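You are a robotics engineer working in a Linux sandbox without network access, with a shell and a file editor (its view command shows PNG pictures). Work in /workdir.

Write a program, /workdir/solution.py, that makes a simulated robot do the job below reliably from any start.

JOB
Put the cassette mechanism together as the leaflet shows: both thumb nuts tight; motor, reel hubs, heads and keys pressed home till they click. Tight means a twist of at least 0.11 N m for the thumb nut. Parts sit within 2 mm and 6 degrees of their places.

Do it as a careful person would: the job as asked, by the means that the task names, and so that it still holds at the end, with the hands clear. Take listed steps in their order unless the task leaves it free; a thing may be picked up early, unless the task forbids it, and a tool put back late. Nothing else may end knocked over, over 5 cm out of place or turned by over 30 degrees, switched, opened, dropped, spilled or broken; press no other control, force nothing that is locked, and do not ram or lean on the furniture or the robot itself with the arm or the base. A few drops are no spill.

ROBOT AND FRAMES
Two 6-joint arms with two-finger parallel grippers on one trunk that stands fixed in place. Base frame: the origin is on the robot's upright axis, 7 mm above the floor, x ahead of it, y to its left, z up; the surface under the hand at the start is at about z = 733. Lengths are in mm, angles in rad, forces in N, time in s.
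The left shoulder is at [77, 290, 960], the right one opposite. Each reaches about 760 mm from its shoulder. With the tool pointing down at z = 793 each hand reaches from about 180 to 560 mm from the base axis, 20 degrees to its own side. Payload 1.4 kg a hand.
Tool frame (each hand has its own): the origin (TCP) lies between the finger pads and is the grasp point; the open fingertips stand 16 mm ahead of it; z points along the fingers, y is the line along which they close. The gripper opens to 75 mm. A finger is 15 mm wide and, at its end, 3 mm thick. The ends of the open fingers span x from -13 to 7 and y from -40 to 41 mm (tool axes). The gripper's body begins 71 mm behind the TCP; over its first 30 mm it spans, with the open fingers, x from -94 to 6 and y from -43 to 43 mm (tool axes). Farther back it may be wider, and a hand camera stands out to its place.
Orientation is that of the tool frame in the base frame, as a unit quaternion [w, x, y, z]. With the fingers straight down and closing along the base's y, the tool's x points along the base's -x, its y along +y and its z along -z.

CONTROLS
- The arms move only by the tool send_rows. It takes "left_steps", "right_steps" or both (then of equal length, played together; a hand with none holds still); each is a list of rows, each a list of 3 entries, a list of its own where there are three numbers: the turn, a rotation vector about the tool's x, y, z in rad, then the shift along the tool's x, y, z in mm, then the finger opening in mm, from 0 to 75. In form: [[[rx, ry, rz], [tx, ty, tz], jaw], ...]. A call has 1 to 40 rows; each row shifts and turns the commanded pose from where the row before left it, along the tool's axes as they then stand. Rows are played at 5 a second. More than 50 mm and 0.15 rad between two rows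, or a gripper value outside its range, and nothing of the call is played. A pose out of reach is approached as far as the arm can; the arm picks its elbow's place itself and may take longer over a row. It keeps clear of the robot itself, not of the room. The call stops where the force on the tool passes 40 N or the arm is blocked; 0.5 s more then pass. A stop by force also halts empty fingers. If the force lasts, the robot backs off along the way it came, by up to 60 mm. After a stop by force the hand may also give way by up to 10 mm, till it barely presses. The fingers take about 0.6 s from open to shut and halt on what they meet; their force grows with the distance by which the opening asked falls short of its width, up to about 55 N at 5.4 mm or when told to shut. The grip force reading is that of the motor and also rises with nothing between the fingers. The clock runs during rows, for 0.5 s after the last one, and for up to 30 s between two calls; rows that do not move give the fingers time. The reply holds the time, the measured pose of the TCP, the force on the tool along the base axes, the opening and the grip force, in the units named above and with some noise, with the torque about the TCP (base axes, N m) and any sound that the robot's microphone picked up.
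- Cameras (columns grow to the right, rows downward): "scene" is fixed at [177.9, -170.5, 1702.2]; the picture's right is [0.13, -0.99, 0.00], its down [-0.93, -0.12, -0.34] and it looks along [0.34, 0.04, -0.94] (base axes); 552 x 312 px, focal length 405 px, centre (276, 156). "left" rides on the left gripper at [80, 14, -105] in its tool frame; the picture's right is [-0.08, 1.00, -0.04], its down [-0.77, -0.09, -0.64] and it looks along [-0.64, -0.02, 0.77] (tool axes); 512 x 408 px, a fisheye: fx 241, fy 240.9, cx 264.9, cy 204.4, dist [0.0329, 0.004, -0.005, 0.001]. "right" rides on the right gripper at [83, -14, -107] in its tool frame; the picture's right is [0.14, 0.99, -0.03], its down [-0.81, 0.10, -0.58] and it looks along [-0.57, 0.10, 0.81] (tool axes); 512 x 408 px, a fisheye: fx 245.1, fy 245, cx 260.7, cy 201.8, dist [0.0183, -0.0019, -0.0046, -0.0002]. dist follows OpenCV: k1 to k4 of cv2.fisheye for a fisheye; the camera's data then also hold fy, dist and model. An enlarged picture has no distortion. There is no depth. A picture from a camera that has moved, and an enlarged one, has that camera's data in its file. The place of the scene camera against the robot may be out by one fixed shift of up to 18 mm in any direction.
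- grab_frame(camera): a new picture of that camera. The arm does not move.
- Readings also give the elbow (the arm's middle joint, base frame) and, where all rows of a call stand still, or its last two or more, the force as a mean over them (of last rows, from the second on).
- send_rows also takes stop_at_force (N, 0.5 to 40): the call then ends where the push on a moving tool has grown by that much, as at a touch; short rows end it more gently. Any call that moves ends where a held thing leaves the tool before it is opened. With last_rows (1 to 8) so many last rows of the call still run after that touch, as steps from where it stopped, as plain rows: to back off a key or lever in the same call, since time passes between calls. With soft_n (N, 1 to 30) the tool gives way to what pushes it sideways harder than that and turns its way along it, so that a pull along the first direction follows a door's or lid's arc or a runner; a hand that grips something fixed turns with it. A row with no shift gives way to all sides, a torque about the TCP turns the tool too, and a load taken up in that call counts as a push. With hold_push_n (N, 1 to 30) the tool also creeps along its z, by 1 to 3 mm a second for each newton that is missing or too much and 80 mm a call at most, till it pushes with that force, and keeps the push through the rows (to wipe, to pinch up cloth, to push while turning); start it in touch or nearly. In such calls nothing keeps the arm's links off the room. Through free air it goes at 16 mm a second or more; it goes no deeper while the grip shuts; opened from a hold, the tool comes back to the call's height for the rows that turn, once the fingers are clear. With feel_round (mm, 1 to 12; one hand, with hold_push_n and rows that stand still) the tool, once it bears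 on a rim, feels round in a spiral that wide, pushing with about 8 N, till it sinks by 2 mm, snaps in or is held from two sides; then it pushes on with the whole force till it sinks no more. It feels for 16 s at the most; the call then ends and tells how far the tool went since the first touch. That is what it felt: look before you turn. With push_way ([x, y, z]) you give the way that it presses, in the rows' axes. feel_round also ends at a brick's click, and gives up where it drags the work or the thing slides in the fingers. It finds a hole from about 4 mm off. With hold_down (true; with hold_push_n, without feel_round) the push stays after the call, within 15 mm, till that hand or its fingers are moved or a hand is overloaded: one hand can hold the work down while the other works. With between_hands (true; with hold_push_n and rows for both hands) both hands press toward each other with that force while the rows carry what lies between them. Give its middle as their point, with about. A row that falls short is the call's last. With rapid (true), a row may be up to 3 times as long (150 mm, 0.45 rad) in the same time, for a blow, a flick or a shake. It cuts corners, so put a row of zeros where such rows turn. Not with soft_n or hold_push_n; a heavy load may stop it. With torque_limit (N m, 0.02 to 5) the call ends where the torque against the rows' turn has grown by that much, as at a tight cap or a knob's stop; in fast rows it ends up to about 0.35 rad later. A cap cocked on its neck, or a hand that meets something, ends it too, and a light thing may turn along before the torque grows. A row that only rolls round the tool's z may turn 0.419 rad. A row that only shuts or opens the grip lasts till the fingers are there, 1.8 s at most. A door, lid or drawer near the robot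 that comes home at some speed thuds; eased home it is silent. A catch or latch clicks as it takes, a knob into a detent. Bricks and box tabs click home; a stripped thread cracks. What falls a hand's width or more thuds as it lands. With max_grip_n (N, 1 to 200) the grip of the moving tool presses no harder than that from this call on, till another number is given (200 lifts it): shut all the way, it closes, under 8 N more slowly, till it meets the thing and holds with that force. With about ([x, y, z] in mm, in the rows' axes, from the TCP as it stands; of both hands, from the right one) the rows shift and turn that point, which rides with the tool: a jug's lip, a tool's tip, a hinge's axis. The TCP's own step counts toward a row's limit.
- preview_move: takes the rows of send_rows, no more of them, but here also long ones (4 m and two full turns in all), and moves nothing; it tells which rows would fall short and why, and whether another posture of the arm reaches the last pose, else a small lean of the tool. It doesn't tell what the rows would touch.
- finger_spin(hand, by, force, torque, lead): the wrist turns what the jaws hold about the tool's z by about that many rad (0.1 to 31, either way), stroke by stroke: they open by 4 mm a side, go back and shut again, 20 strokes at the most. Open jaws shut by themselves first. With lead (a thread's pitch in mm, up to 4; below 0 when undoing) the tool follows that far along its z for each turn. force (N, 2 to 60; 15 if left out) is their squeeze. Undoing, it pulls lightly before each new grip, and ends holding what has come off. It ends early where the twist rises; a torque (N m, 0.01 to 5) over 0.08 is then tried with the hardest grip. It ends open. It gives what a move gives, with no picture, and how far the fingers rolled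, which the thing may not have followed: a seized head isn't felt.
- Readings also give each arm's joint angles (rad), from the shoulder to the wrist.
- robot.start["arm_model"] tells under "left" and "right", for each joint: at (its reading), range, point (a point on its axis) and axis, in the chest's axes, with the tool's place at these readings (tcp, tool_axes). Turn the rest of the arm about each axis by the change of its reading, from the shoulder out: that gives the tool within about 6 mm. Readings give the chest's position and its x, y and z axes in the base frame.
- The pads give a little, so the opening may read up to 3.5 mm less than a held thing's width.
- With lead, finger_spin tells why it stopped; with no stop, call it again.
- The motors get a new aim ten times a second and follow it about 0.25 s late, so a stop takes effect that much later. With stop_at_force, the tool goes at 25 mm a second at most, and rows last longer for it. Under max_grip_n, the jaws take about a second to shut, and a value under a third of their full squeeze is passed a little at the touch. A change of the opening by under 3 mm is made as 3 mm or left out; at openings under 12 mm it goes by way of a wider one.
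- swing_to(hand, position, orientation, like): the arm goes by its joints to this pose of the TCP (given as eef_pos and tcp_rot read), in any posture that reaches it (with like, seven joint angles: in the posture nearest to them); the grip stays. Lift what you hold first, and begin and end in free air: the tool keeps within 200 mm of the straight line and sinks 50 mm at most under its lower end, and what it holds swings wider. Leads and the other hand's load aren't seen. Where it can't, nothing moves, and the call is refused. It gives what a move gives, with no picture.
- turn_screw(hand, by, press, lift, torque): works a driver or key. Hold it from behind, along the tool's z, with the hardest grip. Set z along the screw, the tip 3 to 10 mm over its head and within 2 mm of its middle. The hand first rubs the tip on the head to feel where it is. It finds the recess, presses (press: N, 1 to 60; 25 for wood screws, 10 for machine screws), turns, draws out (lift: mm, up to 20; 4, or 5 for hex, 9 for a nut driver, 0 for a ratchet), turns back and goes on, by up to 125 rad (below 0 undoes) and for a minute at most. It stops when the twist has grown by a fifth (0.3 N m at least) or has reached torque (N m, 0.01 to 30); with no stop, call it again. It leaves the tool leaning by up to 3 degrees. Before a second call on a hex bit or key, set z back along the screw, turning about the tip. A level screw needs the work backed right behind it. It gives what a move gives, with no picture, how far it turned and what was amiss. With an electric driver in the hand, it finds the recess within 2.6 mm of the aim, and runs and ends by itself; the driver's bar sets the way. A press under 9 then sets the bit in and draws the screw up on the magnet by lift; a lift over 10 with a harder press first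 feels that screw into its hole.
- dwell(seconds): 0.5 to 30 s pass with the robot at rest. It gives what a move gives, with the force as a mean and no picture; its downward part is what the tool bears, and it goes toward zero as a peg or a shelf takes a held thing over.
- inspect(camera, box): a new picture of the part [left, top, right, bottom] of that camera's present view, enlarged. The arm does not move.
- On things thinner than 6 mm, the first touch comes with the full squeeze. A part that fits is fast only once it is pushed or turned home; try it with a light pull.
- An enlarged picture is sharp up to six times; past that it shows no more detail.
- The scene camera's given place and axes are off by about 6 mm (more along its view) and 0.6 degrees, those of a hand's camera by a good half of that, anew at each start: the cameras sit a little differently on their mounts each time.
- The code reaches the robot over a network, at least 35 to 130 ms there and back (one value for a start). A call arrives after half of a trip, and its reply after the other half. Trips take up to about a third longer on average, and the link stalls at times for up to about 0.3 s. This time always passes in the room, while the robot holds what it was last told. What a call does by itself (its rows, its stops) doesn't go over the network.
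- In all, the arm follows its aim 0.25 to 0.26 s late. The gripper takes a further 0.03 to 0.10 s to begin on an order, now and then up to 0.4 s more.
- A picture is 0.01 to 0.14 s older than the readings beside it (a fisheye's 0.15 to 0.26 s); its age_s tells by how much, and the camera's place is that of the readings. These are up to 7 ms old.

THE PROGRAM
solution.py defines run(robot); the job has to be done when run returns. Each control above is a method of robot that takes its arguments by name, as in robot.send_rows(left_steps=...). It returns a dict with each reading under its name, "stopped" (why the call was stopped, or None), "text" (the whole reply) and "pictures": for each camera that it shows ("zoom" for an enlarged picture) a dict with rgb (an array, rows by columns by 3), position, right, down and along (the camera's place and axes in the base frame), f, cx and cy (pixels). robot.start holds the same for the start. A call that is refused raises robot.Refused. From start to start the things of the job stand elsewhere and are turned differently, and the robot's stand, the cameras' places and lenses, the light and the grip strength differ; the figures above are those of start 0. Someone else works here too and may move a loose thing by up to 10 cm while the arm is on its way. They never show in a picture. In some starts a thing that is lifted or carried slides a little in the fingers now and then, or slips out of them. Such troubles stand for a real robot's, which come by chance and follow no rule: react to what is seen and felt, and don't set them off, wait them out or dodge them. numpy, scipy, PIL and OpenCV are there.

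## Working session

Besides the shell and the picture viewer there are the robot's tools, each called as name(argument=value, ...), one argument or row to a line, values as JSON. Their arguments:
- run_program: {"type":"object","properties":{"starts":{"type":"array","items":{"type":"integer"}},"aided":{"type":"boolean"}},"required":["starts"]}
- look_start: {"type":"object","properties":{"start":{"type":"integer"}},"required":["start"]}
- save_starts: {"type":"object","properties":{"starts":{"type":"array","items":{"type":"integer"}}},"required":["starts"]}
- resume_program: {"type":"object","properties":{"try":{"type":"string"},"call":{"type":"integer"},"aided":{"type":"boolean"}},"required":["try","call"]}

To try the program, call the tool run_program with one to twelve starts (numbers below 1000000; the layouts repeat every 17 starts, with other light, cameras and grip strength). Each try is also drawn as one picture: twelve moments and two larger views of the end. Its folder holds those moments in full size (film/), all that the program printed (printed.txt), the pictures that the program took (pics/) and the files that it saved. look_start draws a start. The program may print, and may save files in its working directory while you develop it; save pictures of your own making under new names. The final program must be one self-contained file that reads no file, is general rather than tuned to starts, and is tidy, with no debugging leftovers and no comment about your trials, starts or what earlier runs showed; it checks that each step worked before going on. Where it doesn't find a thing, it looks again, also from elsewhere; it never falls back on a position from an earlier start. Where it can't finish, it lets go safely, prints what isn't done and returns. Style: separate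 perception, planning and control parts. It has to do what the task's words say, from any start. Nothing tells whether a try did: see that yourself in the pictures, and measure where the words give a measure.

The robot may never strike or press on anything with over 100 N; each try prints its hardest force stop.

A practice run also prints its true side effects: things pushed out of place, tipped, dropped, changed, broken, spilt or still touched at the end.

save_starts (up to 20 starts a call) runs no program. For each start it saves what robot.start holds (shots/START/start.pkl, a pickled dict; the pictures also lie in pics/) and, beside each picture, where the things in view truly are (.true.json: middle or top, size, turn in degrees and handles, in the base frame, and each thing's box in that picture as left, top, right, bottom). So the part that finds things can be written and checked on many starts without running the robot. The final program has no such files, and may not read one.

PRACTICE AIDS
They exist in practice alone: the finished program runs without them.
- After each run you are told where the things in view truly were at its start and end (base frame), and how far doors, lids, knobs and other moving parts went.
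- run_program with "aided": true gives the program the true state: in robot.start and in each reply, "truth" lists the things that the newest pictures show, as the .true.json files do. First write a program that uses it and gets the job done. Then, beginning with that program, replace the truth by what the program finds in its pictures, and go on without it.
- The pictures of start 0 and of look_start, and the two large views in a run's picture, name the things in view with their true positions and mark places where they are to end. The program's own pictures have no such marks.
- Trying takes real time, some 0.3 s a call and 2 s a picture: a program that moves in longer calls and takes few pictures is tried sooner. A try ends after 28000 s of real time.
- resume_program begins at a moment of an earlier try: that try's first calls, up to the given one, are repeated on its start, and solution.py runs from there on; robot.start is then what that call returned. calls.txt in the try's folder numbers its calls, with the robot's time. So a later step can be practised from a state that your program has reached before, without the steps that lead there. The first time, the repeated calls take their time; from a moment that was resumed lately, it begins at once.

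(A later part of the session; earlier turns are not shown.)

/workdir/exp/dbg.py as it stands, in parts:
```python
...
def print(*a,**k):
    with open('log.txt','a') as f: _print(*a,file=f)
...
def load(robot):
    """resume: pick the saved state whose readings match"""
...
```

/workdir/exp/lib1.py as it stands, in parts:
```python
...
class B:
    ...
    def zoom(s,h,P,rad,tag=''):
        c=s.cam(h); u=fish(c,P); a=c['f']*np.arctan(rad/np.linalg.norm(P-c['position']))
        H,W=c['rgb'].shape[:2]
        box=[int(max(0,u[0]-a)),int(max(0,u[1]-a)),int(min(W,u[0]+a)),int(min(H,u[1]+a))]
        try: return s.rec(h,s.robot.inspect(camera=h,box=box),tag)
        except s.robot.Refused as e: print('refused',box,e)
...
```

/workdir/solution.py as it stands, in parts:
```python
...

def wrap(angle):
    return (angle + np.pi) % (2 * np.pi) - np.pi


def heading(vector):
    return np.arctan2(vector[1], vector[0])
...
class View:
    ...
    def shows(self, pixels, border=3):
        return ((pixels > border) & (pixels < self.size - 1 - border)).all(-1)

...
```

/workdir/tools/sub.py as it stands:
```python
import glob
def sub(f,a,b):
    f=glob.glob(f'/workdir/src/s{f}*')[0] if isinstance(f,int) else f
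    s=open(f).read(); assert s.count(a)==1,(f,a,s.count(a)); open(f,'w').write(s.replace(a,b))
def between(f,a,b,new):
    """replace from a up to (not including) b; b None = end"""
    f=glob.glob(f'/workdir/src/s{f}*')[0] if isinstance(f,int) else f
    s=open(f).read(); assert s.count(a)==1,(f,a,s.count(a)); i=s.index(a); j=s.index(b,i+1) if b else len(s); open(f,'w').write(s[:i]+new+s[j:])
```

```bash
cd /workdir && sed -n '1,186p;250,480p' src/s60*.py
```

```text
# =====================================================================================
# PLANNING: free room, routes and places to look from
# =====================================================================================

# The robot's own plate, and the arms' pedestals on it.
TRUNK = [loft(oblong(240, 860, (50, 0)), 790, 870, "black")] + [
    loft(oblong(120, 120, base[:2]), 870, 1010, "black") for base in ARM_BASE.values()]


def finger_points():
    """Points on the shut fingers in the tool's frame; the last column tells how each moves as they open."""
    points = []
    for z in np.r_[np.arange(16, -12, -3.5), np.arange(-12, -40, -4.5)]:
        back, inner, outer = (np.interp(-z, -FINGER[:, 0], FINGER[:, k]) for k in (1, 2, 3))
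        across = np.linspace(back, FINGER_FRONT + 0.5, 5)
        section = [(x, outer) for x in across] + [(x, inner) for x in (across if z > 15 else across[::4])]
        points += [(x, y, z) for x, y in section]
    points += [(x, y, np.interp(x, (-95, -55), (-52, -38))) for x in np.linspace(-95, -62, 5) for y in (0, 12, 24)]  # their roots
    return np.array([(x, side * y, z, 1, side / 2) for x, y, z in points for side in (1, -1)], np.float32)


def body_points(camera):
    """Points on the gripper's body, the wrist, and the camera with its rod, in the same form."""
    points = [(x, y, z) for x in np.linspace(-94, 6, 6) for y in np.linspace(-43, 43, 5) for z in (-71, -101)
              if x in (-94, 6) or abs(y) == 43]
    points += [(x, y, z) for x, y in circle(38, 6, (-44, 0)) for z in (-135, -170, -205)]
    points += list(apply(camera, list(itertools.product((-12, 12), (-12, 12), (-27, -2)))))
    points += [apply(camera, (0, 0, -15)) + (x, 0, 5) for x in (-25, -45, -65)]
    return np.c_[points, np.ones(len(points)), np.zeros(len(points))].astype(np.float32)


def sight_points(camera):
    """Points on the line from the camera toward the fingertips, in the same form."""
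    return np.linspace((0, 0, 12, 1, 0), np.r_[camera[:, 3], 0], 21, dtype=np.float32)[3:]


def placed(frames, points, openings=0.0):
    """Such points for an array of frames, as x, y and z arrays."""
    columns = np.concatenate([frames[:, :3], frames[:, :3, 1:2] * np.reshape(openings, (-1, 1, 1))], 2)
    return np.swapaxes(columns.astype(np.float32), 0, 1) @ points.T


def fingertip_height(tool, opening):
    return float(placed(tool[None], Room.FINGERS, opening)[2].min())


def plate_room(hand, joints, openings):
    """For each posture, how much nearer the robot would let the fingers come to its own plate; below 0 it refuses."""
    x, y, z = placed(forward(hand, joints), Room.FINGERS[::3], openings)
    return np.linalg.norm(np.maximum([x - 150, np.abs(y) - 420, np.abs(z - 818) - 22], 0), axis=0).min(1) - 17


class Room:
    """Maps of how high things stand, each thing widened by a tight, an easy or a wide margin."""

    CORNER, SIZE = np.array([40, -760]), (960, 1520)
    FINGERS = finger_points()

    def __init__(self, bench, calibration, without=None):
        self.bench, self.calibration = bench, calibration
        self.bodies = {hand: body_points(calibration.mount(hand)) for hand in SIDES}
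        self.sights = {hand: sight_points(calibration.mount(hand)) for hand in SIDES}
        solids = [moved(solid, frame * (model.scale, model.scale, model.scale, 1))
                  for model, frame in bench.things(without) for solid in model.solids]
        self.heights = np.full(self.SIZE, bench.table_top, np.float32)
        self._paint(self.heights, solids + self._leaflet_steps())
        self.tight, self.easy = (cv2.dilate(self.heights, cv2.getStructuringElement(cv2.MORPH_ELLIPSE, (n, n)))
                                 for n in (3, 7))
        with_trunk = self.heights.copy()
        self._paint(with_trunk, TRUNK)
        self.bulk = cv2.morphologyEx(with_trunk, cv2.MORPH_OPEN, np.ones((7, 7), np.uint8))  # what one can't see past
        self.wide = cv2.dilate(with_trunk, np.ones((21, 21), np.uint8))
        self.transit = np.maximum(self.wide, np.float32(bench.board_top + 24))

    def _leaflet_steps(self):
        """The leaning leaflet as a stair that stands a little before it, with its prop behind."""
        frame, (width, height) = self.bench.leaflet.frame, LEAFLET_SIZE * self.bench.leaflet.scale + 16
        strips = [moved(loft(oblong(width, 6, (0, y)), -4, 3, "white"), frame) for y in np.arange(3, height, 6)]
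        return strips + [strips[-1]._replace(low=strips[-1].low + 80 * unit(frame[:3, 1] * (1, 1, 0)))]

    def _paint(self, heights, solids):
        for corners in sorted((np.vstack([s.low, s.high]) for s in solids), key=lambda c: c[:, 2].max()):
            hull = cv2.convexHull(np.round((corners[:, 1::-1] - self.CORNER[::-1]) * 16).astype(np.int32))
            cv2.fillConvexPoly(heights, hull, float(corners[:, 2].max()), shift=4)

    def level(self, heights, x, y):
        rows = np.clip(x - np.float32(self.CORNER[0] - 0.5), 0, self.SIZE[0] - 1).astype(np.int32)
        columns = np.clip(y - np.float32(self.CORNER[1] - 0.5), 0, self.SIZE[1] - 1).astype(np.int32)
        return heights.ravel()[rows * self.SIZE[1] + columns]

    def clearance(self, heights, tools, points, openings=0.0):
        """For each tool frame, the least height of the points over a map."""
        openings, least = np.broadcast_to(openings, len(tools)), [np.zeros(0)]
        for k in range(0, len(tools), 1500):
            x, y, z = placed(tools[k:k + 1500], points, openings[k:k + 1500])
            least.append((z - self.level(heights, x, y)).min(1))
        return np.concatenate(least)

    def roomy(self, tools, openings):
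        """Whether the fingers, so wide open, have room to spare there."""
        return self.clearance(self.easy, tools, self.FINGERS, openings) > TIP_CLEARANCE

    def misgivings(self, hand, tools):
        """A cost for tool frames where the camera's sight is blocked, or like those where something went wrong."""
        sight = self.clearance(self.bulk, tools, self.sights[hand])
        costs = 16.0 * (sight < 4) + 100 * (sight < -15)
        for other, tool, weight in self.bench.mishaps:
            costs += weight * (other == hand) * (np.abs((tools - tool) / (0.3, 0.3, 0.3, 40)).max((1, 2)) < 1)
        return costs

    def pose_costs(self, hand, tools, widths):
        """How awkward it is to come straight down to each tool frame; inf where it can't be done."""
        shape = tools.shape[:-2]
        tools, widths = tools.reshape(-1, 4, 4), np.broadcast_to(widths, shape).ravel()
        costs = np.zeros(len(tools))
        left = np.flatnonzero((tools[:, 2, 2] < -0.5) & (tools[:, 1, 3] * SIDES[hand] > -230))
        left = left[self.clearance(self.tight, tools[left], self.FINGERS[:20], widths[left] + TIGHT_GAP) > TIP_CLEARANCE]
        for rise in (0, 35):
            joints = self.calibration.motor_joints(hand, shift(0, 0, rise) @ tools[left])
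            room, near = joint_room(joints), tools[left, 0, 3] < 230
            room[near] *= plate_room(hand, joints[near], widths[left][near] + EASY_GAP) > (-10 if rise else 5)
            costs[left] += 0.06 / np.maximum(room, 0.02)
            left = left[room > 0.03]
        body = self.clearance(self.wide, tools[left], self.bodies[hand])
        costs[left] += 5 / np.maximum(body, 3)
        left = left[body > 4]
        for gap in (TIGHT_GAP, 0):
            left = left[self.clearance(self.tight, tools[left], self.FINGERS, widths[left] + gap) > TIP_CLEARANCE]
        costs[left] += self.misgivings(hand, tools[left])
        result = np.full(len(tools), np.inf)
        result[left] = costs[left] + 3 * (1 + tools[left, 2, 2]) + 1.5 * ~self.roomy(tools[left], widths[left] + EASY_GAP)
        return result.reshape(shape)

    def passable(self, hand, corners, points, opening):
        """Whether the arm keeps clear on straight joint moves through these postures."""
        joints = np.vstack([np.linspace(a, b, 2 + int(np.abs(b - a).max() / 0.02)) for a, b in zip(corners, corners[1:])])
        tools = self.calibration.tool(hand, Posture(joints, 0.0))
        clear = self.clearance(self.transit, tools, points, opening)
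        gone = np.r_[0, np.cumsum(np.linalg.norm(np.diff(tools[:, :2, 3], axis=0), axis=1))]
        needed = np.minimum(np.minimum(clear[0] + 0.7 * gone, clear[-1] + 0.7 * (gone[-1] - gone)) - 3, 14)
        plate = plate_room(hand, joints, opening)
        return (clear > needed).all() and plate.min() > min(plate[0], plate[-1], 6) - 1

    def route(self, hand, start, goal, opening, load=()):
        """Postures to go through from start to goal; load: the corners of what is held, in the tool's frame."""
        points = np.vstack([self.FINGERS[::3], self.bodies[hand]] + [np.r_[corner, 1, 0] for corner in load])
        ends = forward(hand, np.array([start, goal]))
        inward = unit((ARM_BASE[hand] - ends[:, :3, 3]) * (1, 1, 0))
        for rise, retreat in ((0, 0), (20, 0), (40, 0), (70, 0), (40, 50), (70, 90), (120, 0), (120, 90), (190, 0), (190, 130)):
            raised = ends.copy()
            raised[:, 2, 3] = np.maximum(ends[:, 2, 3], ends[:, 2, 3].min() + rise)
            raised[:, :3, 3] += inward * np.clip(ends[:, :1, 3] - 400, 0, retreat)
            raised[:, 0, 3] += np.clip(225 - ends[:, 0, 3], 0, rise) * (np.abs(ends[:, 1, 3]) < 450)
            vias = list(np.clip(backward(hand, raised), JOINT_LOW + 0.02, JOINT_HIGH - 0.02))
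            halfway = (vias[0] + vias[1]) / 2
            for middle in ([], [halfway + (0, -0.1, 0.08, 0, 0, 0)], [halfway + (0, -0.3, 0.3, 0, 0, 0)]):
                corners = [start, vias[0], *middle, vias[1], goal]
                if joint_room(np.array(corners[1:-1])).min() > 0 and self.passable(hand, corners, points, opening):
                    return corners[1:]
        return None

    def free_spots(self, count):
        """Points spread over the bare board, within easy reach of an arm."""
        bare = (np.abs(self.heights - self.bench.board_top) < 0.5).astype(np.uint8)
        space = cv2.distanceTransform(bare, cv2.DIST_L2, 3)[::8, ::8]
        spots = np.argwhere(space > 26) * 8 + self.CORNER
        reach = np.array([np.linalg.norm(spots - base[:2], axis=1) for base in ARM_BASE.values()])
        worth = np.minimum(space[space > 26], 80) - 0.1 * reach.max(0) - np.maximum(reach.min(0) - 480, 0)
        worth -= np.maximum(260 - spots[:, 0], 0)
        chosen, apart = [], np.full(len(spots), 90.0)
        for _ in range(min(count, len(spots))):
            chosen.append(spots[np.argmax(worth + 1.5 * apart)])
            apart = np.minimum(apart, np.linalg.norm(spots - chosen[-1], axis=1))
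        return [np.r_[spot, self.bench.board_top] for spot in chosen]

    def under(self, kind, frame):
        """The height of what lies under a part."""
        return float(self.level(self.heights, *apply(frame, kind.plain.corners).T[:2]).max())

    def lies_free(self, kind, frame):
        """Whether a part would touch nothing but the board there."""
        low, high = kind.plain.corners.min(0), kind.plain.corners.max(0)
        grid = np.stack(np.meshgrid(*[np.linspace(a, b, 2 + int((b - a) / 14)) for a, b in zip(low, high)]), -1)
        x, y, _ = apply(frame, grid.reshape(-1, 3)).T
        return np.abs(self.level(self.wide, x, y) - self.bench.board_top).max() < 0.5

            if kind.round and grip.axis == 1 and side < 0:
                continue
            closing = side * np.eye(3)[grip.axis]
            along = np.array([rot(angle * closing) @ (EX if grip.axis == 2 else -EZ)
                              for angle in np.arange(0, 2 * np.pi - 1e-6, self.STEP)])
            rotations = np.stack([np.cross(closing, along), np.broadcast_to(closing, along.shape), along], -1)
            tools = np.array([[pose(r, grip.middle - r @ place) for place in on_pad] for r in rotations])
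            frames.append(tools)
            costs.append(self._costs(grip, tools))
            widths.append(np.full(tools.shape[:2], grip.size[grip.axis]))
        self.frames, self.costs, self.widths = np.array(frames), np.array(costs), np.array(widths)

    @staticmethod
    def _costs(grip, tools):
        """Grasps cost the more, the less of the grip's faces the pads cover."""
        spread = np.array(list(itertools.product(np.linspace(-0.45, 0.45, 10), repeat=2)))
        face = grip.middle + np.insert(spread, grip.axis, 0, 1) * grip.size
        x, _, z = np.moveaxis((face - tools[..., None, :3, 3]) @ tools[..., :3, :3], -1, 0)
        covered = np.clip(np.minimum(np.minimum(15.5 - z, FINGER_FRONT - x), x + 8.5) / 2, 0, 1).mean(-1)
        extent = np.linalg.norm(np.delete(grip.size, grip.axis)) * covered ** (0.7 if grip.size.min() > 2 else 1)
        costs = np.where(extent > 0.7, 10 / np.maximum(extent, 0.7), np.inf)
        if grip.flange:
            x, y, z = placed(tools.reshape(-1, 4, 4), Room.FINGERS)
            lowest = np.where(np.hypot(x, y) < grip.flange + 1, z, np.inf).min(1).reshape(costs.shape)
            costs[lowest < grip.middle[2] - grip.size[2] / 2 + TIP_CLEARANCE] = np.inf
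        return costs


class CarryPlanner:
    """Finds the next carry on a part's cheapest way to its seat, by way of stops on the board where needed."""

    def __init__(self, room, kind, seat_frame):
        self.room, self.kind, self.grasps = room, kind, Grasps(kind)
        self.to_seat = self._holding(seat_frame)[0]
        if kind.hold == "click":  # fingertips that come to bear on the chassis take the push off the part
            self.to_seat += np.isinf(self._holding(shift(0, 0, -3.5) @ seat_frame)[0])

    def _holding(self, frame):
        """Cost, by hand and grasp, of holding the part there; and as which of its twins."""
        usable = np.isfinite(self.grasps.costs)
        costs = np.full((len(SIDES),) + usable.shape, np.inf, np.float32)
        twins = np.zeros(costs.shape, np.uint8)
        tools = (frame @ self.kind.twins)[:, None] @ self.grasps.frames[usable]
        for h, hand in enumerate(SIDES):
            each = self.room.pose_costs(hand, tools, self.grasps.widths[usable])
            costs[h, usable], twins[h, usable] = each.min(0), each.argmin(0)
        return costs, twins

    def _setting(self, frame):
        """Cost, by hand and grasp, of letting the part go there, if need be askew and so a little higher; and the tool's frames."""
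        frame, most = shift(0, 0, 8 * (self.kind.lean > 30)) @ frame, int(self.kind.lean * DEG / Grasps.STEP + 0.01)
        holding, twins = self._holding(frame)
        options = [np.roll(holding, -lean, 2) + np.float32(0.35 * abs(lean) ** 1.4) for lean in range(-most, most + 1)]

        def release(hand, grip, angle, place):
            angle = (angle + np.argmin(options, 0)[hand, grip, angle, place] - most) % holding.shape[2]
            return frame @ self.kind.twins[twins[hand, grip, angle, place]] @ self.grasps.frames[grip, angle, place]

        return np.min(options, 0), release

    def _by_stops(self):
        """For each hand and grasp, the cost of getting to the seat by way of stops, and the first of these."""
        kind, stops = self.kind, []
        for spot, down in itertools.product(self.room.free_spots(9), kind.stands):
            for yaw in np.arange(0, 360, 360 if kind.round and abs(down[2]) == 1 else 45 if kind.round else 20):
                frame = kind.resting(down, yaw * DEG, spot)
                if self.room.lies_free(kind, frame):
                    stops.append((frame, finite(self._holding(frame)[0] + self.grasps.costs), finite(self._setting(frame)[0])))
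        totals, firsts = np.full(self.to_seat.size, np.inf), np.zeros((self.to_seat.size, 4, 4))
        for _ in range(3):
            onward = np.minimum(self.to_seat.ravel(), totals)
            for frame, (taken, taking), (left, leaving) in stops:
                costs = leaving + REGRASP_COST + (taking + onward[taken]).min(initial=np.inf)
                better = costs < totals[left]
                totals[left[better]], firsts[left[better]] = costs[better], frame
        return totals.reshape(self.to_seat.shape), firsts.reshape(self.to_seat.shape + (4, 4))

    def plan(self, frame):
        """The best carry from where the part lies, or None."""
        taking, twins = self._holding(frame)
        grasps = self.kind.twins[twins] @ self.grasps.frames
        taking = taking + self.grasps.costs
        totals = direct = taking + self.to_seat
        if direct.min() > taking.min() + 1.5 * REGRASP_COST:
            by_stops, stops = self._by_stops()
            totals = np.minimum(direct, taking + by_stops)
        best = np.unravel_index(totals.argmin(), totals.shape)
        if not np.isfinite(totals[best]):
            return None
        width = self.grasps.widths[best[1:]]
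        gap = next((gap for gap in (EASY_GAP, 8, 6) if self.room.roomy((frame @ grasps[best])[None], width + gap)[0]), TIGHT_GAP)
        release = None if direct[best] <= totals[best] else self._setting(stops[best])[1](*best)
        return Carry(list(SIDES)[best[0]], grasps[best], width, width + gap, release, taking[best])


def plan_setting_aside(room, hand, kind, frame, grasp, width):
    """The tool's frame where it sets a held part down on the bare board, the same way up as in frame; or None."""
    middle = apply(frame, kind.model.middle)
    foot = np.r_[middle[:2], kind.foot(frame)]
    frames = [shift(spot - foot) @ turn(degrees * DEG * EZ, middle) @ frame
              for spot in room.free_spots(9) for degrees in range(0, 360, 15)]
    tools = np.reshape([frame @ grasp for frame in frames if room.lies_free(kind, frame)], (-1, 4, 4))
    reach = np.linalg.norm(tools[:, :2, 3] - ARM_BASE[hand][:2], axis=1)
    costs = np.min([room.pose_costs(hand, shift(0, 0, rise) @ tools, width) + rise for rise in (0, 3, 6, 10)], 0)
    costs += 0.03 * np.maximum(reach - 400, 0)
    return tools[costs.argmin()] if np.isfinite(costs.min(initial=np.inf)) else None


class Pinches:
    """Rates grasps of any bearing on a kind of part."""

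    FAIR, POOR = 5.5, 9.0

    def __init__(self, kind):
        model = kind.plain
        inside = np.random.default_rng(1).uniform(model.corners.min(0), model.corners.max(0), (16000, 3))
        inside = inside[model.contains(inside)]
        buried = np.all([model.contains(inside + 0.3 * way) for way in (EX, EY, EZ, -EX, -EY, -EZ)], 0)
        skin = np.vstack([inside[~buried][:700], model.points[::1 + len(model.points) // 300]])
        self.skin = np.c_[skin, np.tile((1, 0), (len(skin), 1))].astype(np.float32)

    def rate(self, grasps):
        """For each grasp: how poorly the pads would hold, and the y at which each meets the part."""
        x, y, z = placed(np.linalg.inv(grasps), self.skin)
        depth = np.minimum(np.minimum(FINGER[0, 0] - z, FINGER_FRONT - x), 0.77 * (x - FINGER[0, 1]) + 0.64 * (FINGER[0, 0] - z))
        costs, faces, contacts = 5 * np.maximum(2.5 - depth.max(1), 0), [], []
        for out in (y, -y):
            shrunk, face, widened = (np.where(depth > margin, out, -30).max(1) for margin in (1.3, 0, -1.3))
            weights = np.exp(np.clip(out - face[:, None], -10, 0) / 0.3) * (depth > 0) + 1e-12
            costs += 4 * np.minimum((widened - shrunk) / 2.6, 1)
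            faces.append(face)
            contacts.append([(weights * each).sum(1) / weights.sum(1) for each in (x, z)])
        askew = np.linalg.norm(np.subtract(*contacts), axis=0) / np.maximum(faces[0] + faces[1], 1)
        return costs + 8 * np.minimum(askew, 1) + 4 / np.maximum(depth.max(1), 1), faces[0], -faces[1]


class FetchPlanner:
    """Finds a grasp that gets a part out of an awkward place, by improving on random ones."""

    # The tool's yaw, its leans sideways and forward; and the x and z in its frame of the part's middle.
    LOW, HIGH = np.array([[-np.pi, -0.6, -1.0, -14, 5], [np.pi, 0.6, 1.0, 12, 26]])
    GAP = 8.5
    draw = np.random.default_rng(1)

    def __init__(self, room, part):
        self.room, self.part, self.pinches = room, part, Pinches(part.kind)
        self.heights = np.maximum(room.easy, Room(room.bench, room.calibration).tight)  # with the part itself

    def _rate(self, hand, choices, clearance):
        """For each choice: the cost of its pinch, how far it lacks room, the tool's frame and the width held."""
        room, tools = self.room, np.tile(np.eye(4), (len(choices), 1, 1))
        tools[:, :3, :3] = Rotation.from_euler("ZXY", choices[:, :3]).as_matrix() @ TOOL_DOWN
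        tools[:, :3, 3] = self.part.middle - tools[:, :3, 0] * choices[:, 3:4] - tools[:, :3, 2] * choices[:, 4:]
        pinch, one, other = self.pinches.rate(inv(self.part.frame) @ tools)
        widths = np.maximum(one - other, 0)
        tools[:, :3, 3] += tools[:, :3, 1] * (one + other)[:, None] / 2
        joints = np.array([room.calibration.motor_joints(hand, shift(0, 0, rise) @ tools) for rise in (0, 35)])
        lacks = [clearance - room.clearance(self.heights, tools, room.FINGERS, widths + self.GAP),
                 (4 - room.clearance(room.wide, tools, room.bodies[hand])) / 2, (0.06 - joint_room(joints).min(0)) * 20,
                 (5 - plate_room(hand, joints[0], widths + self.GAP)) / 3]
        pinch += 3 * np.abs(choices[:, 1]) + room.misgivings(hand, tools)
        return pinch, np.log1p(np.maximum(lacks, 0)).sum(0), tools, widths

    def _search(self, hand, grounded, most):
        choices = self.draw.uniform(self.LOW, self.HIGH, (12000, 5))
        choices[::2, 1] = 0
        for spread in np.geomspace(0.08, 0.004, 12):
            pinch, lack, tools, widths = (np.concatenate(column) for column in zip(
                *[self._rate(hand, choices[k:k + 1000], -1 if grounded else 1.2) for k in range(0, len(choices), 1000)]))
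            order = np.argsort(pinch + 6 * lack)[:80]
            choices = np.tile(choices[order], (20, 1))
            choices[80:] += spread * (self.HIGH - self.LOW) * self.draw.normal(size=choices[80:].shape)
        best = order[0]
        if pinch[best] > most or lack[best] > 0.7 or tools[best, 1, 3] * SIDES[hand] < -230:
            return None
        return Carry(hand, inv(self.part.frame) @ shift(0, 0, grounded) @ tools[best], widths[best], widths[best] + self.GAP,
                     None, pinch[best] + 6 * lack[best] + 1.5 * grounded, grounded)

    def plan(self, most):
        """The best carry whose pinch costs no more than that, with its release left open; or None."""
        options = [self._search(hand, grounded, most) for hand in SIDES for grounded in (False, True)]
        return min(filter(None, options), key=lambda carry: carry.cost, default=None)


def plan_fetch(room, part, most):
    """How to bring a part to the bare board, by a pinch that costs no more than that; or None."""
    fetch = FetchPlanner(room, part).plan(most)
    release = fetch and plan_setting_aside(room, fetch.hand, part.kind, part.frame, fetch.grasp, fetch.width)
    return None if release is None else fetch._replace(release=release)


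def will_be_hemmed_in(bench, calibration, part, places):
    """Whether the fingers will find no room round a loose part once the chassis is full."""
    full = copy.copy(bench)
    full.parts = [part] + [Part(bench.kinds[seat.kind], bench.frame @ shift(seat.place), 1) for seat in places]
    room = Room(full, calibration, part)
    if np.isfinite(CarryPlanner(room, part.kind, part.frame).to_seat).any():
        return False
    fetch = FetchPlanner(room, part).plan(Pinches.FAIR)
    return fetch is None or fetch.grounded


def plan_carry(room, part, seat, may_fetch):
    """How to take a part next on its way to a seat, or None; room is without the part.
    One that lies awkwardly is first fetched to a better place."""
    bench, proud = room.bench, 2 * ("head" in seat.kind and not part.seat)
    carry = CarryPlanner(room, part.kind, bench.frame @ shift(seat.place + proud * EZ)).plan(part.frame)
    if not part.seat and (carry is None or may_fetch and carry.cost > AWKWARD):
        return plan_fetch(room, part, Pinches.POOR + 6 * (carry is None)) or carry
    return carry


def plan_turning(room, kind, frame):
    """The hand and grasp that turn a nut on its post the farthest at a stroke: the carry that
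    starts a stroke, and the stroke's angle; the carry is None if it can't be turned."""
    grasps, count, options = Grasps(kind), len(kind.twins), []
    usable = grasps.costs[0] < 3.5
    frames, width = grasps.frames[0][usable], grasps.widths[0, 0, 0]
    for hand in SIDES:
        costs = room.pose_costs(hand, (frame @ kind.twins)[:, None] @ frames, width + EASY_GAP - TIGHT_GAP)
        worst = costs
        for steps in range(1, count // 2):
            worst = np.maximum(worst, np.roll(costs, steps, 0))
            totals = worst + grasps.costs[0][usable] + 2 * count / steps
            twin, grasp = np.unravel_index(totals.argmin(), totals.shape)
            carry = Carry(hand, kind.twins[twin] @ frames[grasp], width, width + EASY_GAP, None, totals.min())
            options.append((carry, 2 * np.pi * steps / count))
    best = min(options, key=lambda option: option[0].cost)
    return best if np.isfinite(best[0].cost) else (None, 0)
```

```bash
cd /workdir && python3 - <<'EOF'
exec(open('tools/sub.py').read())
sub(10,"""def wrap(angle):
    return (angle + np.pi) % (2 * np.pi) - np.pi


""","")
EOF
grep -n "wrap(" exp/dbg.py tools/*.py | head; cat tools/mk.sh; tools/mk.sh; head -5 solution.py; tail -5 solution.py; python3 -c "import solution" && cp solution.py clean_052.py
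```

```text
#!/bin/bash
cd /workdir; cat src/s*.py "$@" > solution.py; python3 -m py_compile solution.py; date
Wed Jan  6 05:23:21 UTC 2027
import contextlib
import copy
import itertools
from collections import Counter, namedtuple

            if count > 2 * len(places):
                raise Setback("parts keep coming loose")
    except (*TROUBLES, robot.Refused) as trouble:
        print(f"Stopped: {trouble}. Not done: {', '.join(seat.kind for seat in left) if left else 'all parts'}.")
    station.withdraw()
```

```bash
cd /workdir && python3 - <<'EOF'
exec(open('tools/sub.py').read())
sub(10,"import contextlib\n",'''"""Puts the cassette mechanism together as its leaflet shows.

Perception fits edge models of the things to the hand cameras' pictures, and learns the arms' errors from them.
Planning chooses lookouts, routes, grasps and regrasps on a height map of the bench.
Control fits the parts one by one, checks each, and tries again after a setback.
Lengths are in mm, angles in rad, forces in N; a frame is a 4 x 4 matrix.
"""

import contextlib
''')
EOF
tools/mk.sh; python3 -c "import solution" && cp solution.py clean_052.py
```

```text
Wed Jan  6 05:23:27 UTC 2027
```

run_program(
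  starts=[306,307,308,309,310,311],
)

```text
start 306: the program ran to its end; ended at 2026 s after 992 calls; force stops 0; side effects: none; picture: runs/052_start306/film.png
truly, at the start (base frame, mm): flywheel middle [533.0, 22.0, 748.0], turned -99.0 degrees; idler gear middle [393.0, -320.0, 748.0], turned -163.0 degrees; cam gear middle [615.0, 214.0, 748.0], turned -29.0 degrees; reel gear middle [399.0, 223.0, 748.0], turned -168.0 degrees; reel gear middle [608.0, 130.0, 748.0], turned -8.0 degrees; deck plate middle [415.0, 109.0, 755.0], turned 91.0 degrees; pinch roller middle [493.0, -437.0, 747.0], turned -122.0 degrees; drive motor middle [344.0, 61.0, 750.0], turned -54.0 degrees; thumb nut middle [428.0, -25.0, 747.0], turned 99.0 degrees; reel hub middle [659.0, -117.0, 739.0], turned -130.0 degrees; thumb nut middle [398.0, -389.0, 747.0], turned 2.0 degrees; reel hub middle [473.0, -471.0, 740.0], turned -107.0 degrees; play head middle [624.0, -77.0, 747.0], turned -178.0 degrees; record key cap middle [387.0, -249.0, 748.0], turned 7.0 degrees; wind key cap middle [502.0, -300.0, 748.0], turned -79.0 degrees; play key cap middle [348.0, -42.0, 740.0], turned 159.0 degrees
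truly, at the end (base frame, mm): flywheel middle [528.0, -165.0, 755.0], turned -98.0 degrees; idler gear middle [547.0, -135.0, 755.0], turned -158.0 degrees; cam gear middle [529.0, -51.0, 755.0], turned -21.0 degrees; reel gear middle [555.0, -109.0, 755.0], turned 163.0 degrees; reel gear middle [554.0, -69.0, 755.0], turned -35.0 degrees; deck plate middle [551.0, -86.0, 767.0], turned -89.0 degrees; pinch roller middle [507.0, -119.0, 761.0], turned -107.0 degrees; drive motor middle [575.0, -175.0, 762.0], turned -126.0 degrees; thumb nut middle [561.0, -37.0, 769.0], turned 65.0 degrees; reel hub middle [555.0, -109.0, 771.0], turned 15.0 degrees; thumb nut middle [571.0, -136.0, 769.0], turned -29.0 degrees; reel hub middle [554.0, -69.0, 771.0], turned -78.0 degrees; play head middle [506.0, -91.0, 760.0], turned -88.0 degrees; erase head middle [505.0, -63.0, 759.0], turned -89.0 degrees; record key cap middle [473.0, -48.0, 758.0], turned 91.0 degrees; wind key cap middle [474.0, -74.0, 758.0], turned -89.0 degrees
reel gear: fitted
reel gear: fitted
idler gear: fitted
cam gear: fitted
motor: fitted
flywheel: fitted
deck plate: fitted
thumb nut: fitted
thumb nut: fitted
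reel hub: fitted
reel hub: fitted
erase head: fitted
play head: the play head isn't where it was; trying again
play head: the play head isn't where it was; trying again
play head: fitted
pinch roller: fitted
stop key: fitted
play key: fitted
wind key: fitted
record key: fitted

start 307: the program ran to its end; ended at 1826 s after 941 calls; force stops 0; side effects: none; picture: runs/052_start307/film.png
truly, at the start (base frame, mm): flywheel middle [563.0, 264.0, 751.0], turned 54.0 degrees; idler gear middle [305.0, -59.0, 760.0], turned 56.0 degrees; cam gear middle [432.0, 110.0, 760.0], turned -47.0 degrees; reel gear middle [464.0, 198.0, 760.0], turned -90.0 degrees; reel gear middle [341.0, 250.0, 760.0], turned -73.0 degrees; deck plate middle [334.0, 138.0, 767.0], turned 91.0 degrees; pinch roller middle [420.0, -383.0, 759.0], turned 83.0 degrees; drive motor middle [240.0, -17.0, 759.0], turned 71.0 degrees; thumb nut middle [255.0, -310.0, 759.0], turned 0.0 degrees; reel hub middle [364.0, 29.0, 760.0], turned 28.0 degrees; thumb nut middle [292.0, -289.0, 759.0], turned 166.0 degrees; play head middle [321.0, 3.0, 759.0], turned -162.0 degrees; erase head middle [357.0, -269.0, 758.0], turned -109.0 degrees; record key cap middle [256.0, -427.0, 758.0], turned -63.0 degrees; play key cap middle [505.0, -468.0, 751.0], turned 113.0 degrees; wind key cap middle [244.0, -344.0, 760.0], turned -56.0 degrees
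truly, at the end (base frame, mm): flywheel middle [411.0, -149.0, 767.0], turned -115.0 degrees; idler gear middle [433.0, -121.0, 767.0], turned 28.0 degrees; cam gear middle [423.0, -35.0, 767.0], turned -26.0 degrees; reel gear middle [446.0, -56.0, 767.0], turned -114.0 degrees; reel gear middle [444.0, -96.0, 767.0], turned 72.0 degrees; deck plate middle [441.0, -73.0, 779.0], turned -93.0 degrees; pinch roller middle [394.0, -101.0, 774.0], turned 96.0 degrees; drive motor middle [458.0, -163.0, 775.0], turned 53.0 degrees; thumb nut middle [457.0, -124.0, 782.0], turned 20.0 degrees; reel hub middle [446.0, -56.0, 783.0], turned -49.0 degrees; thumb nut middle [456.0, -24.0, 782.0], turned 50.0 degrees; reel hub middle [444.0, -96.0, 783.0], turned 9.0 degrees; play head middle [396.0, -73.0, 772.0], turned -92.0 degrees; erase head middle [398.0, -45.0, 772.0], turned -93.0 degrees; record key cap middle [367.0, -27.0, 770.0], turned 86.0 degrees; play key cap middle [365.0, -54.0, 770.0], turned -94.0 degrees
reel gear: fitted
reel gear: fitted
idler gear: fitted
cam gear: fitted
motor: fitted
flywheel: the left arm was stopped: stopped in row 12 (left hand): the held thing left the tool; the commanded pose is now the measured one; trying again
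flywheel: fitted
deck plate: fitted
thumb nut: fitted
thumb nut: fitted
reel hub: fitted
reel hub: fitted
erase head: fitted
play head: fitted
pinch roller: fitted
stop key: fitted
wind key: fitted
play key: fitted
record key: fitted

start 308: the program ran to its end; ended at 2250 s after 1106 calls; force stops 0; side effects: none; picture: runs/052_start308/film.png
truly, at the start (base frame, mm): flywheel middle [333.0, -33.0, 753.0], turned 58.0 degrees; idler gear middle [478.0, 299.0, 753.0], turned -18.0 degrees; cam gear middle [426.0, 377.0, 753.0], turned -168.0 degrees; reel gear middle [308.0, 342.0, 753.0], turned 23.0 degrees; reel gear middle [465.0, 176.0, 753.0], turned -111.0 degrees; deck plate middle [319.0, 239.0, 761.0], turned 100.0 degrees; pinch roller middle [273.0, 7.0, 743.0], turned -54.0 degrees; drive motor middle [304.0, 75.0, 760.0], turned 91.0 degrees; reel hub middle [350.0, -276.0, 754.0], turned 4.0 degrees; thumb nut middle [295.0, -146.0, 744.0], turned -103.0 degrees; play head middle [331.0, -337.0, 744.0], turned -87.0 degrees; erase head middle [419.0, -149.0, 751.0], turned 80.0 degrees; record key cap middle [591.0, -58.0, 749.0], turned -21.0 degrees; wind key cap middle [307.0, -217.0, 748.0], turned -76.0 degrees; play key cap middle [298.0, 151.0, 753.0], turned -35.0 degrees; stop key cap middle [364.0, -161.0, 753.0], turned -20.0 degrees
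truly, at the end (base frame, mm): flywheel middle [455.0, -13.0, 760.0], turned 52.0 degrees; idler gear middle [470.0, 19.0, 760.0], turned 16.0 degrees; cam gear middle [443.0, 100.0, 760.0], turned 151.0 degrees; reel gear middle [470.0, 84.0, 760.0], turned -106.0 degrees; reel gear middle [475.0, 45.0, 760.0], turned -155.0 degrees; deck plate middle [468.0, 67.0, 772.0], turned -82.0 degrees; pinch roller middle [428.0, 30.0, 767.0], turned 116.0 degrees; drive motor middle [503.0, -18.0, 768.0], turned 69.0 degrees; thumb nut middle [494.0, 20.0, 775.0], turned 76.0 degrees; reel hub middle [470.0, 84.0, 776.0], turned -111.0 degrees; thumb nut middle [473.0, 117.0, 775.0], turned -15.0 degrees; reel hub middle [475.0, 45.0, 776.0], turned 7.0 degrees; play head middle [424.0, 57.0, 765.0], turned -83.0 degrees; erase head middle [421.0, 85.0, 765.0], turned -82.0 degrees; record key cap middle [387.0, 96.0, 763.0], turned -83.0 degrees; wind key cap middle [391.0, 70.0, 763.0], turned -82.0 degrees
reel gear: fitted
reel gear: the reel gear isn't where it was; trying again
reel gear: fitted
idler gear: fitted
cam gear: fitted
motor: fitted
flywheel: fitted
deck plate: fitted
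thumb nut: fitted
thumb nut: fitted
reel hub: fitted
reel hub: fitted
erase head: fitted
play head: fitted
pinch roller: fitted
stop key: fitted
play key: fitted
wind key: fitted
record key: fitted

start 309: the program ran to its end; ended at 2114 s after 1053 calls; force stops 0; side effects: none; picture: runs/052_start309/film.png
truly, at the start (base frame, mm): flywheel middle [426.0, 77.0, 745.0], turned -76.0 degrees; idler gear middle [326.0, 203.0, 741.0], turned 140.0 degrees; cam gear middle [438.0, 200.0, 737.0], turned -157.0 degrees; reel gear middle [408.0, 22.0, 745.0], turned -90.0 degrees; reel gear middle [528.0, 110.0, 745.0], turned -93.0 degrees; deck plate middle [311.0, 86.0, 753.0], turned 73.0 degrees; pinch roller middle [178.0, -142.0, 737.0], turned -94.0 degrees; drive motor middle [267.0, -122.0, 753.0], turned -158.0 degrees; thumb nut middle [356.0, -36.0, 745.0], turned -104.0 degrees; reel hub middle [234.0, -499.0, 738.0], turned 31.0 degrees; thumb nut middle [281.0, -513.0, 736.0], turned 161.0 degrees; play head middle [214.0, -190.0, 745.0], turned 167.0 degrees; erase head middle [197.0, -488.0, 735.0], turned -35.0 degrees; record key cap middle [207.0, -408.0, 746.0], turned 115.0 degrees; wind key cap middle [401.0, -306.0, 746.0], turned -49.0 degrees; play key cap middle [403.0, -374.0, 746.0], turned -145.0 degrees
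truly, at the end (base frame, mm): flywheel middle [347.0, -212.0, 753.0], turned -29.0 degrees; idler gear middle [372.0, -188.0, 753.0], turned -64.0 degrees; cam gear middle [377.0, -103.0, 753.0], turned -2.0 degrees; reel gear middle [387.0, -165.0, 753.0], turned -123.0 degrees; reel gear middle [396.0, -127.0, 753.0], turned -137.0 degrees; deck plate middle [388.0, -142.0, 764.0], turned -103.0 degrees; pinch roller middle [338.0, -163.0, 759.0], turned 21.0 degrees; drive motor middle [390.0, -234.0, 760.0], turned 96.0 degrees; thumb nut middle [411.0, -98.0, 767.0], turned -156.0 degrees; reel hub middle [387.0, -166.0, 769.0], turned -160.0 degrees; thumb nut middle [396.0, -195.0, 767.0], turned 142.0 degrees; reel hub middle [396.0, -127.0, 769.0], turned -176.0 degrees; play head middle [345.0, -135.0, 758.0], turned -102.0 degrees; erase head middle [351.0, -109.0, 757.0], turned -103.0 degrees; record key cap middle [324.0, -87.0, 756.0], turned -103.0 degrees; wind key cap middle [318.0, -112.0, 756.0], turned -103.0 degrees
reel gear: fitted
reel gear: fitted
idler gear: fitted
cam gear: fitted
motor: fitted
flywheel: fitted
deck plate: fitted
thumb nut: fitted
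thumb nut: fitted
reel hub: fitted
reel hub: fitted
erase head: fitted
play head: fitted
pinch roller: fitted
stop key: fitted
play key: fitted
wind key: fitted
record key: fitted

start 310: the program ran to its end; ended at 1842 s after 918 calls; force stops 0; side effects: none; picture: runs/052_start310/film.png
truly, at the start (base frame, mm): flywheel middle [455.0, 347.0, 746.0], turned -111.0 degrees; idler gear middle [528.0, 337.0, 737.0], turned 86.0 degrees; cam gear middle [496.0, 148.0, 746.0], turned -112.0 degrees; reel gear middle [537.0, 28.0, 746.0], turned 172.0 degrees; reel gear middle [344.0, 332.0, 746.0], turned 49.0 degrees; deck plate middle [303.0, 221.0, 754.0], turned 86.0 degrees; pinch roller middle [340.0, -228.0, 745.0], turned -15.0 degrees; drive motor middle [237.0, 112.0, 749.0], turned -72.0 degrees; thumb nut middle [390.0, 126.0, 745.0], turned 115.0 degrees; reel hub middle [531.0, -220.0, 747.0], turned 93.0 degrees; thumb nut middle [337.0, -98.0, 745.0], turned -107.0 degrees; reel hub middle [467.0, -259.0, 747.0], turned 68.0 degrees; play head middle [601.0, -189.0, 736.0], turned -134.0 degrees; erase head middle [322.0, 43.0, 744.0], turned -167.0 degrees; record key cap middle [490.0, -177.0, 746.0], turned 133.0 degrees; wind key cap middle [334.0, -160.0, 746.0], turned 166.0 degrees
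truly, at the end (base frame, mm): flywheel middle [446.0, -64.0, 754.0], turned 14.0 degrees; idler gear middle [462.0, -31.0, 754.0], turned 73.0 degrees; cam gear middle [434.0, 56.0, 754.0], turned -108.0 degrees; reel gear middle [468.0, -3.0, 754.0], turned -49.0 degrees; reel gear middle [463.0, 39.0, 754.0], turned 74.0 degrees; deck plate middle [461.0, 20.0, 766.0], turned -83.0 degrees; pinch roller middle [418.0, -18.0, 761.0], turned 10.0 degrees; drive motor middle [497.0, -70.0, 762.0], turned 124.0 degrees; thumb nut middle [488.0, -29.0, 769.0], turned -21.0 degrees; reel hub middle [463.0, 39.0, 771.0], turned 112.0 degrees; thumb nut middle [466.0, 74.0, 769.0], turned 164.0 degrees; reel hub middle [468.0, -3.0, 771.0], turned 82.0 degrees; play head middle [415.0, 11.0, 758.0], turned -82.0 degrees; erase head middle [411.0, 40.0, 759.0], turned -83.0 degrees; record key cap middle [375.0, 52.0, 757.0], turned -82.0 degrees; wind key cap middle [379.0, 24.0, 757.0], turned -83.0 degrees
reel gear: fitted
reel gear: fitted
idler gear: fitted
cam gear: fitted
motor: fitted
flywheel: fitted
deck plate: fitted
thumb nut: fitted
thumb nut: fitted
reel hub: fitted
reel hub: fitted
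erase head: fitted
play head: fitted
pinch roller: fitted
stop key: fitted
play key: fitted
wind key: fitted
record key: fitted

start 311: the program ran to its end; ended at 1788 s after 914 calls; force stops 1, the hardest at 40 N; side effects: none; picture: runs/052_start311/film.png
truly, at the start (base frame, mm): flywheel middle [377.0, -111.0, 752.0], turned -129.0 degrees; idler gear middle [498.0, 63.0, 752.0], turned 157.0 degrees; cam gear middle [527.0, 219.0, 750.0], turned -83.0 degrees; reel gear middle [334.0, 377.0, 752.0], turned 120.0 degrees; reel gear middle [426.0, 275.0, 752.0], turned 176.0 degrees; deck plate middle [284.0, 264.0, 761.0], turned 92.0 degrees; pinch roller middle [506.0, -282.0, 751.0], turned -79.0 degrees; drive motor middle [506.0, 410.0, 751.0], turned -64.0 degrees; thumb nut middle [271.0, 353.0, 752.0], turned -143.0 degrees; reel hub middle [301.0, -72.0, 753.0], turned 167.0 degrees; thumb nut middle [488.0, -86.0, 752.0], turned 68.0 degrees; reel hub middle [366.0, 173.0, 753.0], turned 64.0 degrees; play head middle [368.0, -285.0, 752.0], turned 121.0 degrees; erase head middle [551.0, -242.0, 742.0], turned 178.0 degrees; record key cap middle [260.0, 36.0, 753.0], turned 143.0 degrees; wind key cap middle [339.0, -221.0, 753.0], turned 171.0 degrees
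truly, at the end (base frame, mm): flywheel middle [407.0, -22.0, 760.0], turned -110.0 degrees; idler gear middle [426.0, 10.0, 760.0], turned 163.0 degrees; cam gear middle [406.0, 98.0, 760.0], turned -69.0 degrees; reel gear middle [433.0, 78.0, 760.0], turned 133.0 degrees; reel gear middle [435.0, 37.0, 760.0], turned 122.0 degrees; deck plate middle [429.0, 61.0, 773.0], turned -88.0 degrees; pinch roller middle [384.0, 26.0, 767.0], turned -55.0 degrees; drive motor middle [457.0, -32.0, 768.0], turned -105.0 degrees; thumb nut middle [439.0, 113.0, 775.0], turned -45.0 degrees; reel hub middle [433.0, 78.0, 777.0], turned -15.0 degrees; thumb nut middle [451.0, 9.0, 775.0], turned 156.0 degrees; reel hub middle [434.0, 37.0, 777.0], turned 81.0 degrees; play head middle [383.0, 55.0, 765.0], turned -87.0 degrees; erase head middle [381.0, 85.0, 766.0], turned -86.0 degrees; record key cap middle [347.0, 99.0, 764.0], turned 92.0 degrees; wind key cap middle [348.0, 72.0, 764.0], turned -88.0 degrees
reel gear: fitted
reel gear: fitted
idler gear: fitted
cam gear: fitted
motor: fitted
flywheel: fitted
deck plate: fitted
thumb nut: fitted
thumb nut: fitted
reel hub: fitted
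reel hub: fitted
erase head: fitted
play head: fitted
pinch roller: fitted
stop key: fitted
play key: fitted
wind key: fitted
record key: the right arm was stopped: stopped in row 2 (right hand): the force on the tool passed its limit at 40 N (the readings are from after the stop); the commanded pose is now the measured one; trying again
record key: fitted
```

```bash
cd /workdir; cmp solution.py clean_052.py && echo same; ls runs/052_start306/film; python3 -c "
from PIL import Image;import glob
for f in sorted(glob.glob('/workdir/runs/052_start306/film/*.png'))[-3:]+['/workdir/runs/052_start306/film.png']: print(f,Image.open(f).size)"
```

```text
same
00_0s.png
01_66s.png
02_125s.png
03_188s.png
04_303s.png
05_468s.png
06_716s.png
07_930s.png
08_1148s.png
09_1353s.png
10_1712s.png
11_2026s.png
/workdir/runs/052_start306/film/09_1353s.png (640, 400)
/workdir/runs/052_start306/film/10_1712s.png (640, 400)
/workdir/runs/052_start306/film/11_2026s.png (640, 400)
/workdir/runs/052_start306/film.png (1280, 1000)
```

View /workdir/runs/052_start311/film.png

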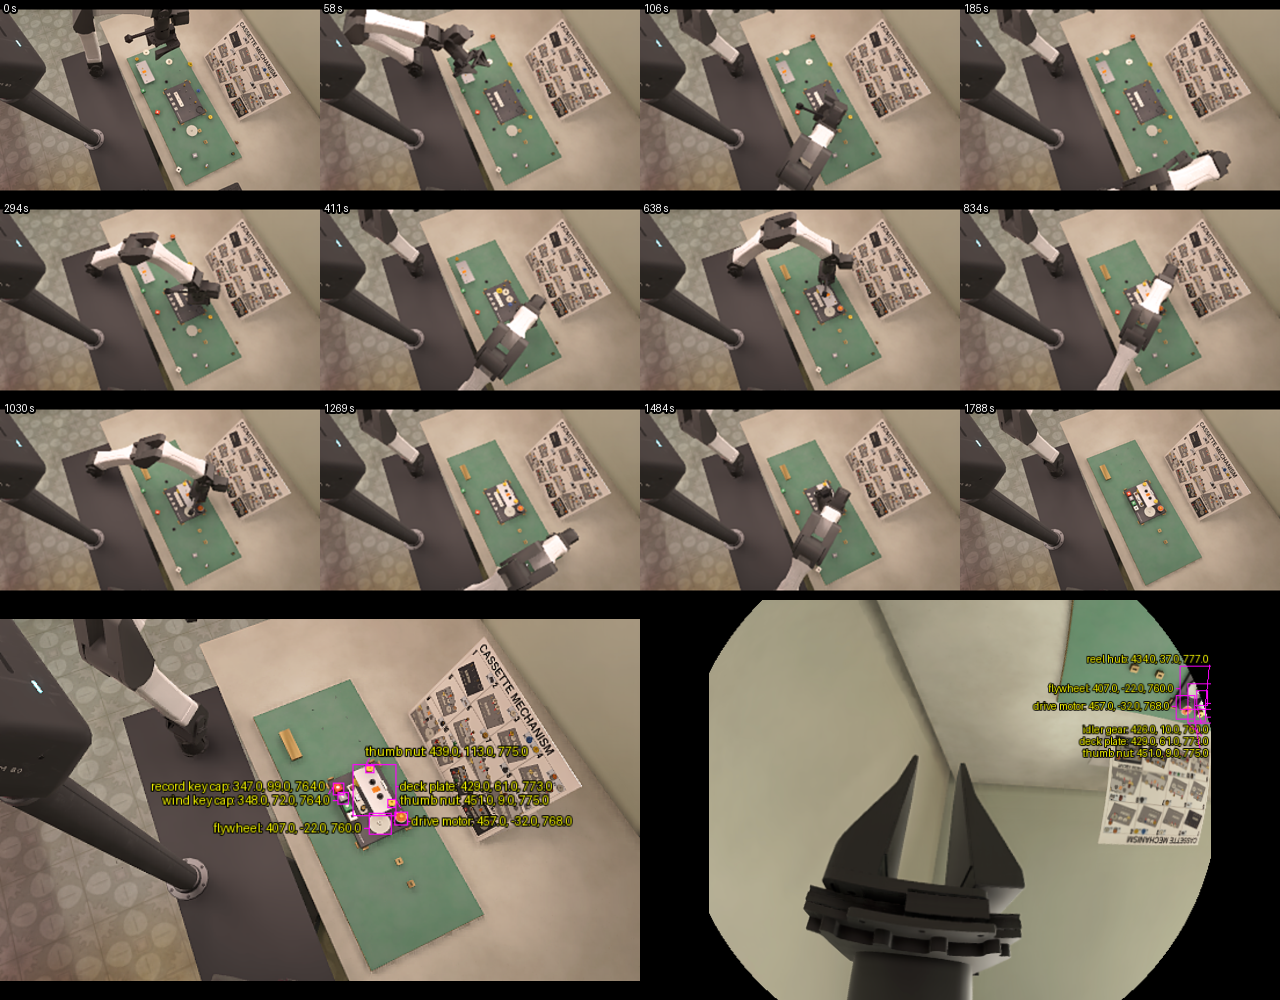

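```bash
cd /workdir && cat > tools/final_look.py <<'EOF'
import sys,glob,json,cv2,numpy as np,os
cols=[]
for d in sorted(glob.glob(f'/workdir/runs/{sys.argv[1]}_start*')):
    Z=sorted(glob.glob(d+'/pics/*zoom.png'),key=lambda f:int(os.path.basename(f).split('_')[0]))
    leaf=next(f for f in Z if json.load(open(f[:-3]+'json'))['f']>720)
    ims=[cv2.resize(cv2.imread(f),(470,470)) for f in (leaf,Z[-1])]
    cv2.putText(ims[0],d[-3:],(5,25),0,.9,(0,0,255),2); cols.append(np.hstack(ims)); print(d,len(Z),os.path.basename(Z[-1]))
while len(cols)%2: cols.append(0*cols[0])
cv2.imwrite('/tmp/m.png',np.vstack([np.hstack(cols[k:k+2]) for k in range(0,len(cols),2)]))
EOF
python3 tools/final_look.py 052; tail -3 runs/052_start311/calls.txt
```

```text
/workdir/runs/052_start306 304 1056_zoom.png
/workdir/runs/052_start307 279 1004_zoom.png
/workdir/runs/052_start308 352 1172_zoom.png
/workdir/runs/052_start309 340 1118_zoom.png
/workdir/runs/052_start310 292 982_zoom.png
/workdir/runs/052_start311 270 968_zoom.png
912 1780.2 s send_rows
913 1782.2 s send_rows
914 1787.5 s send_rows
```

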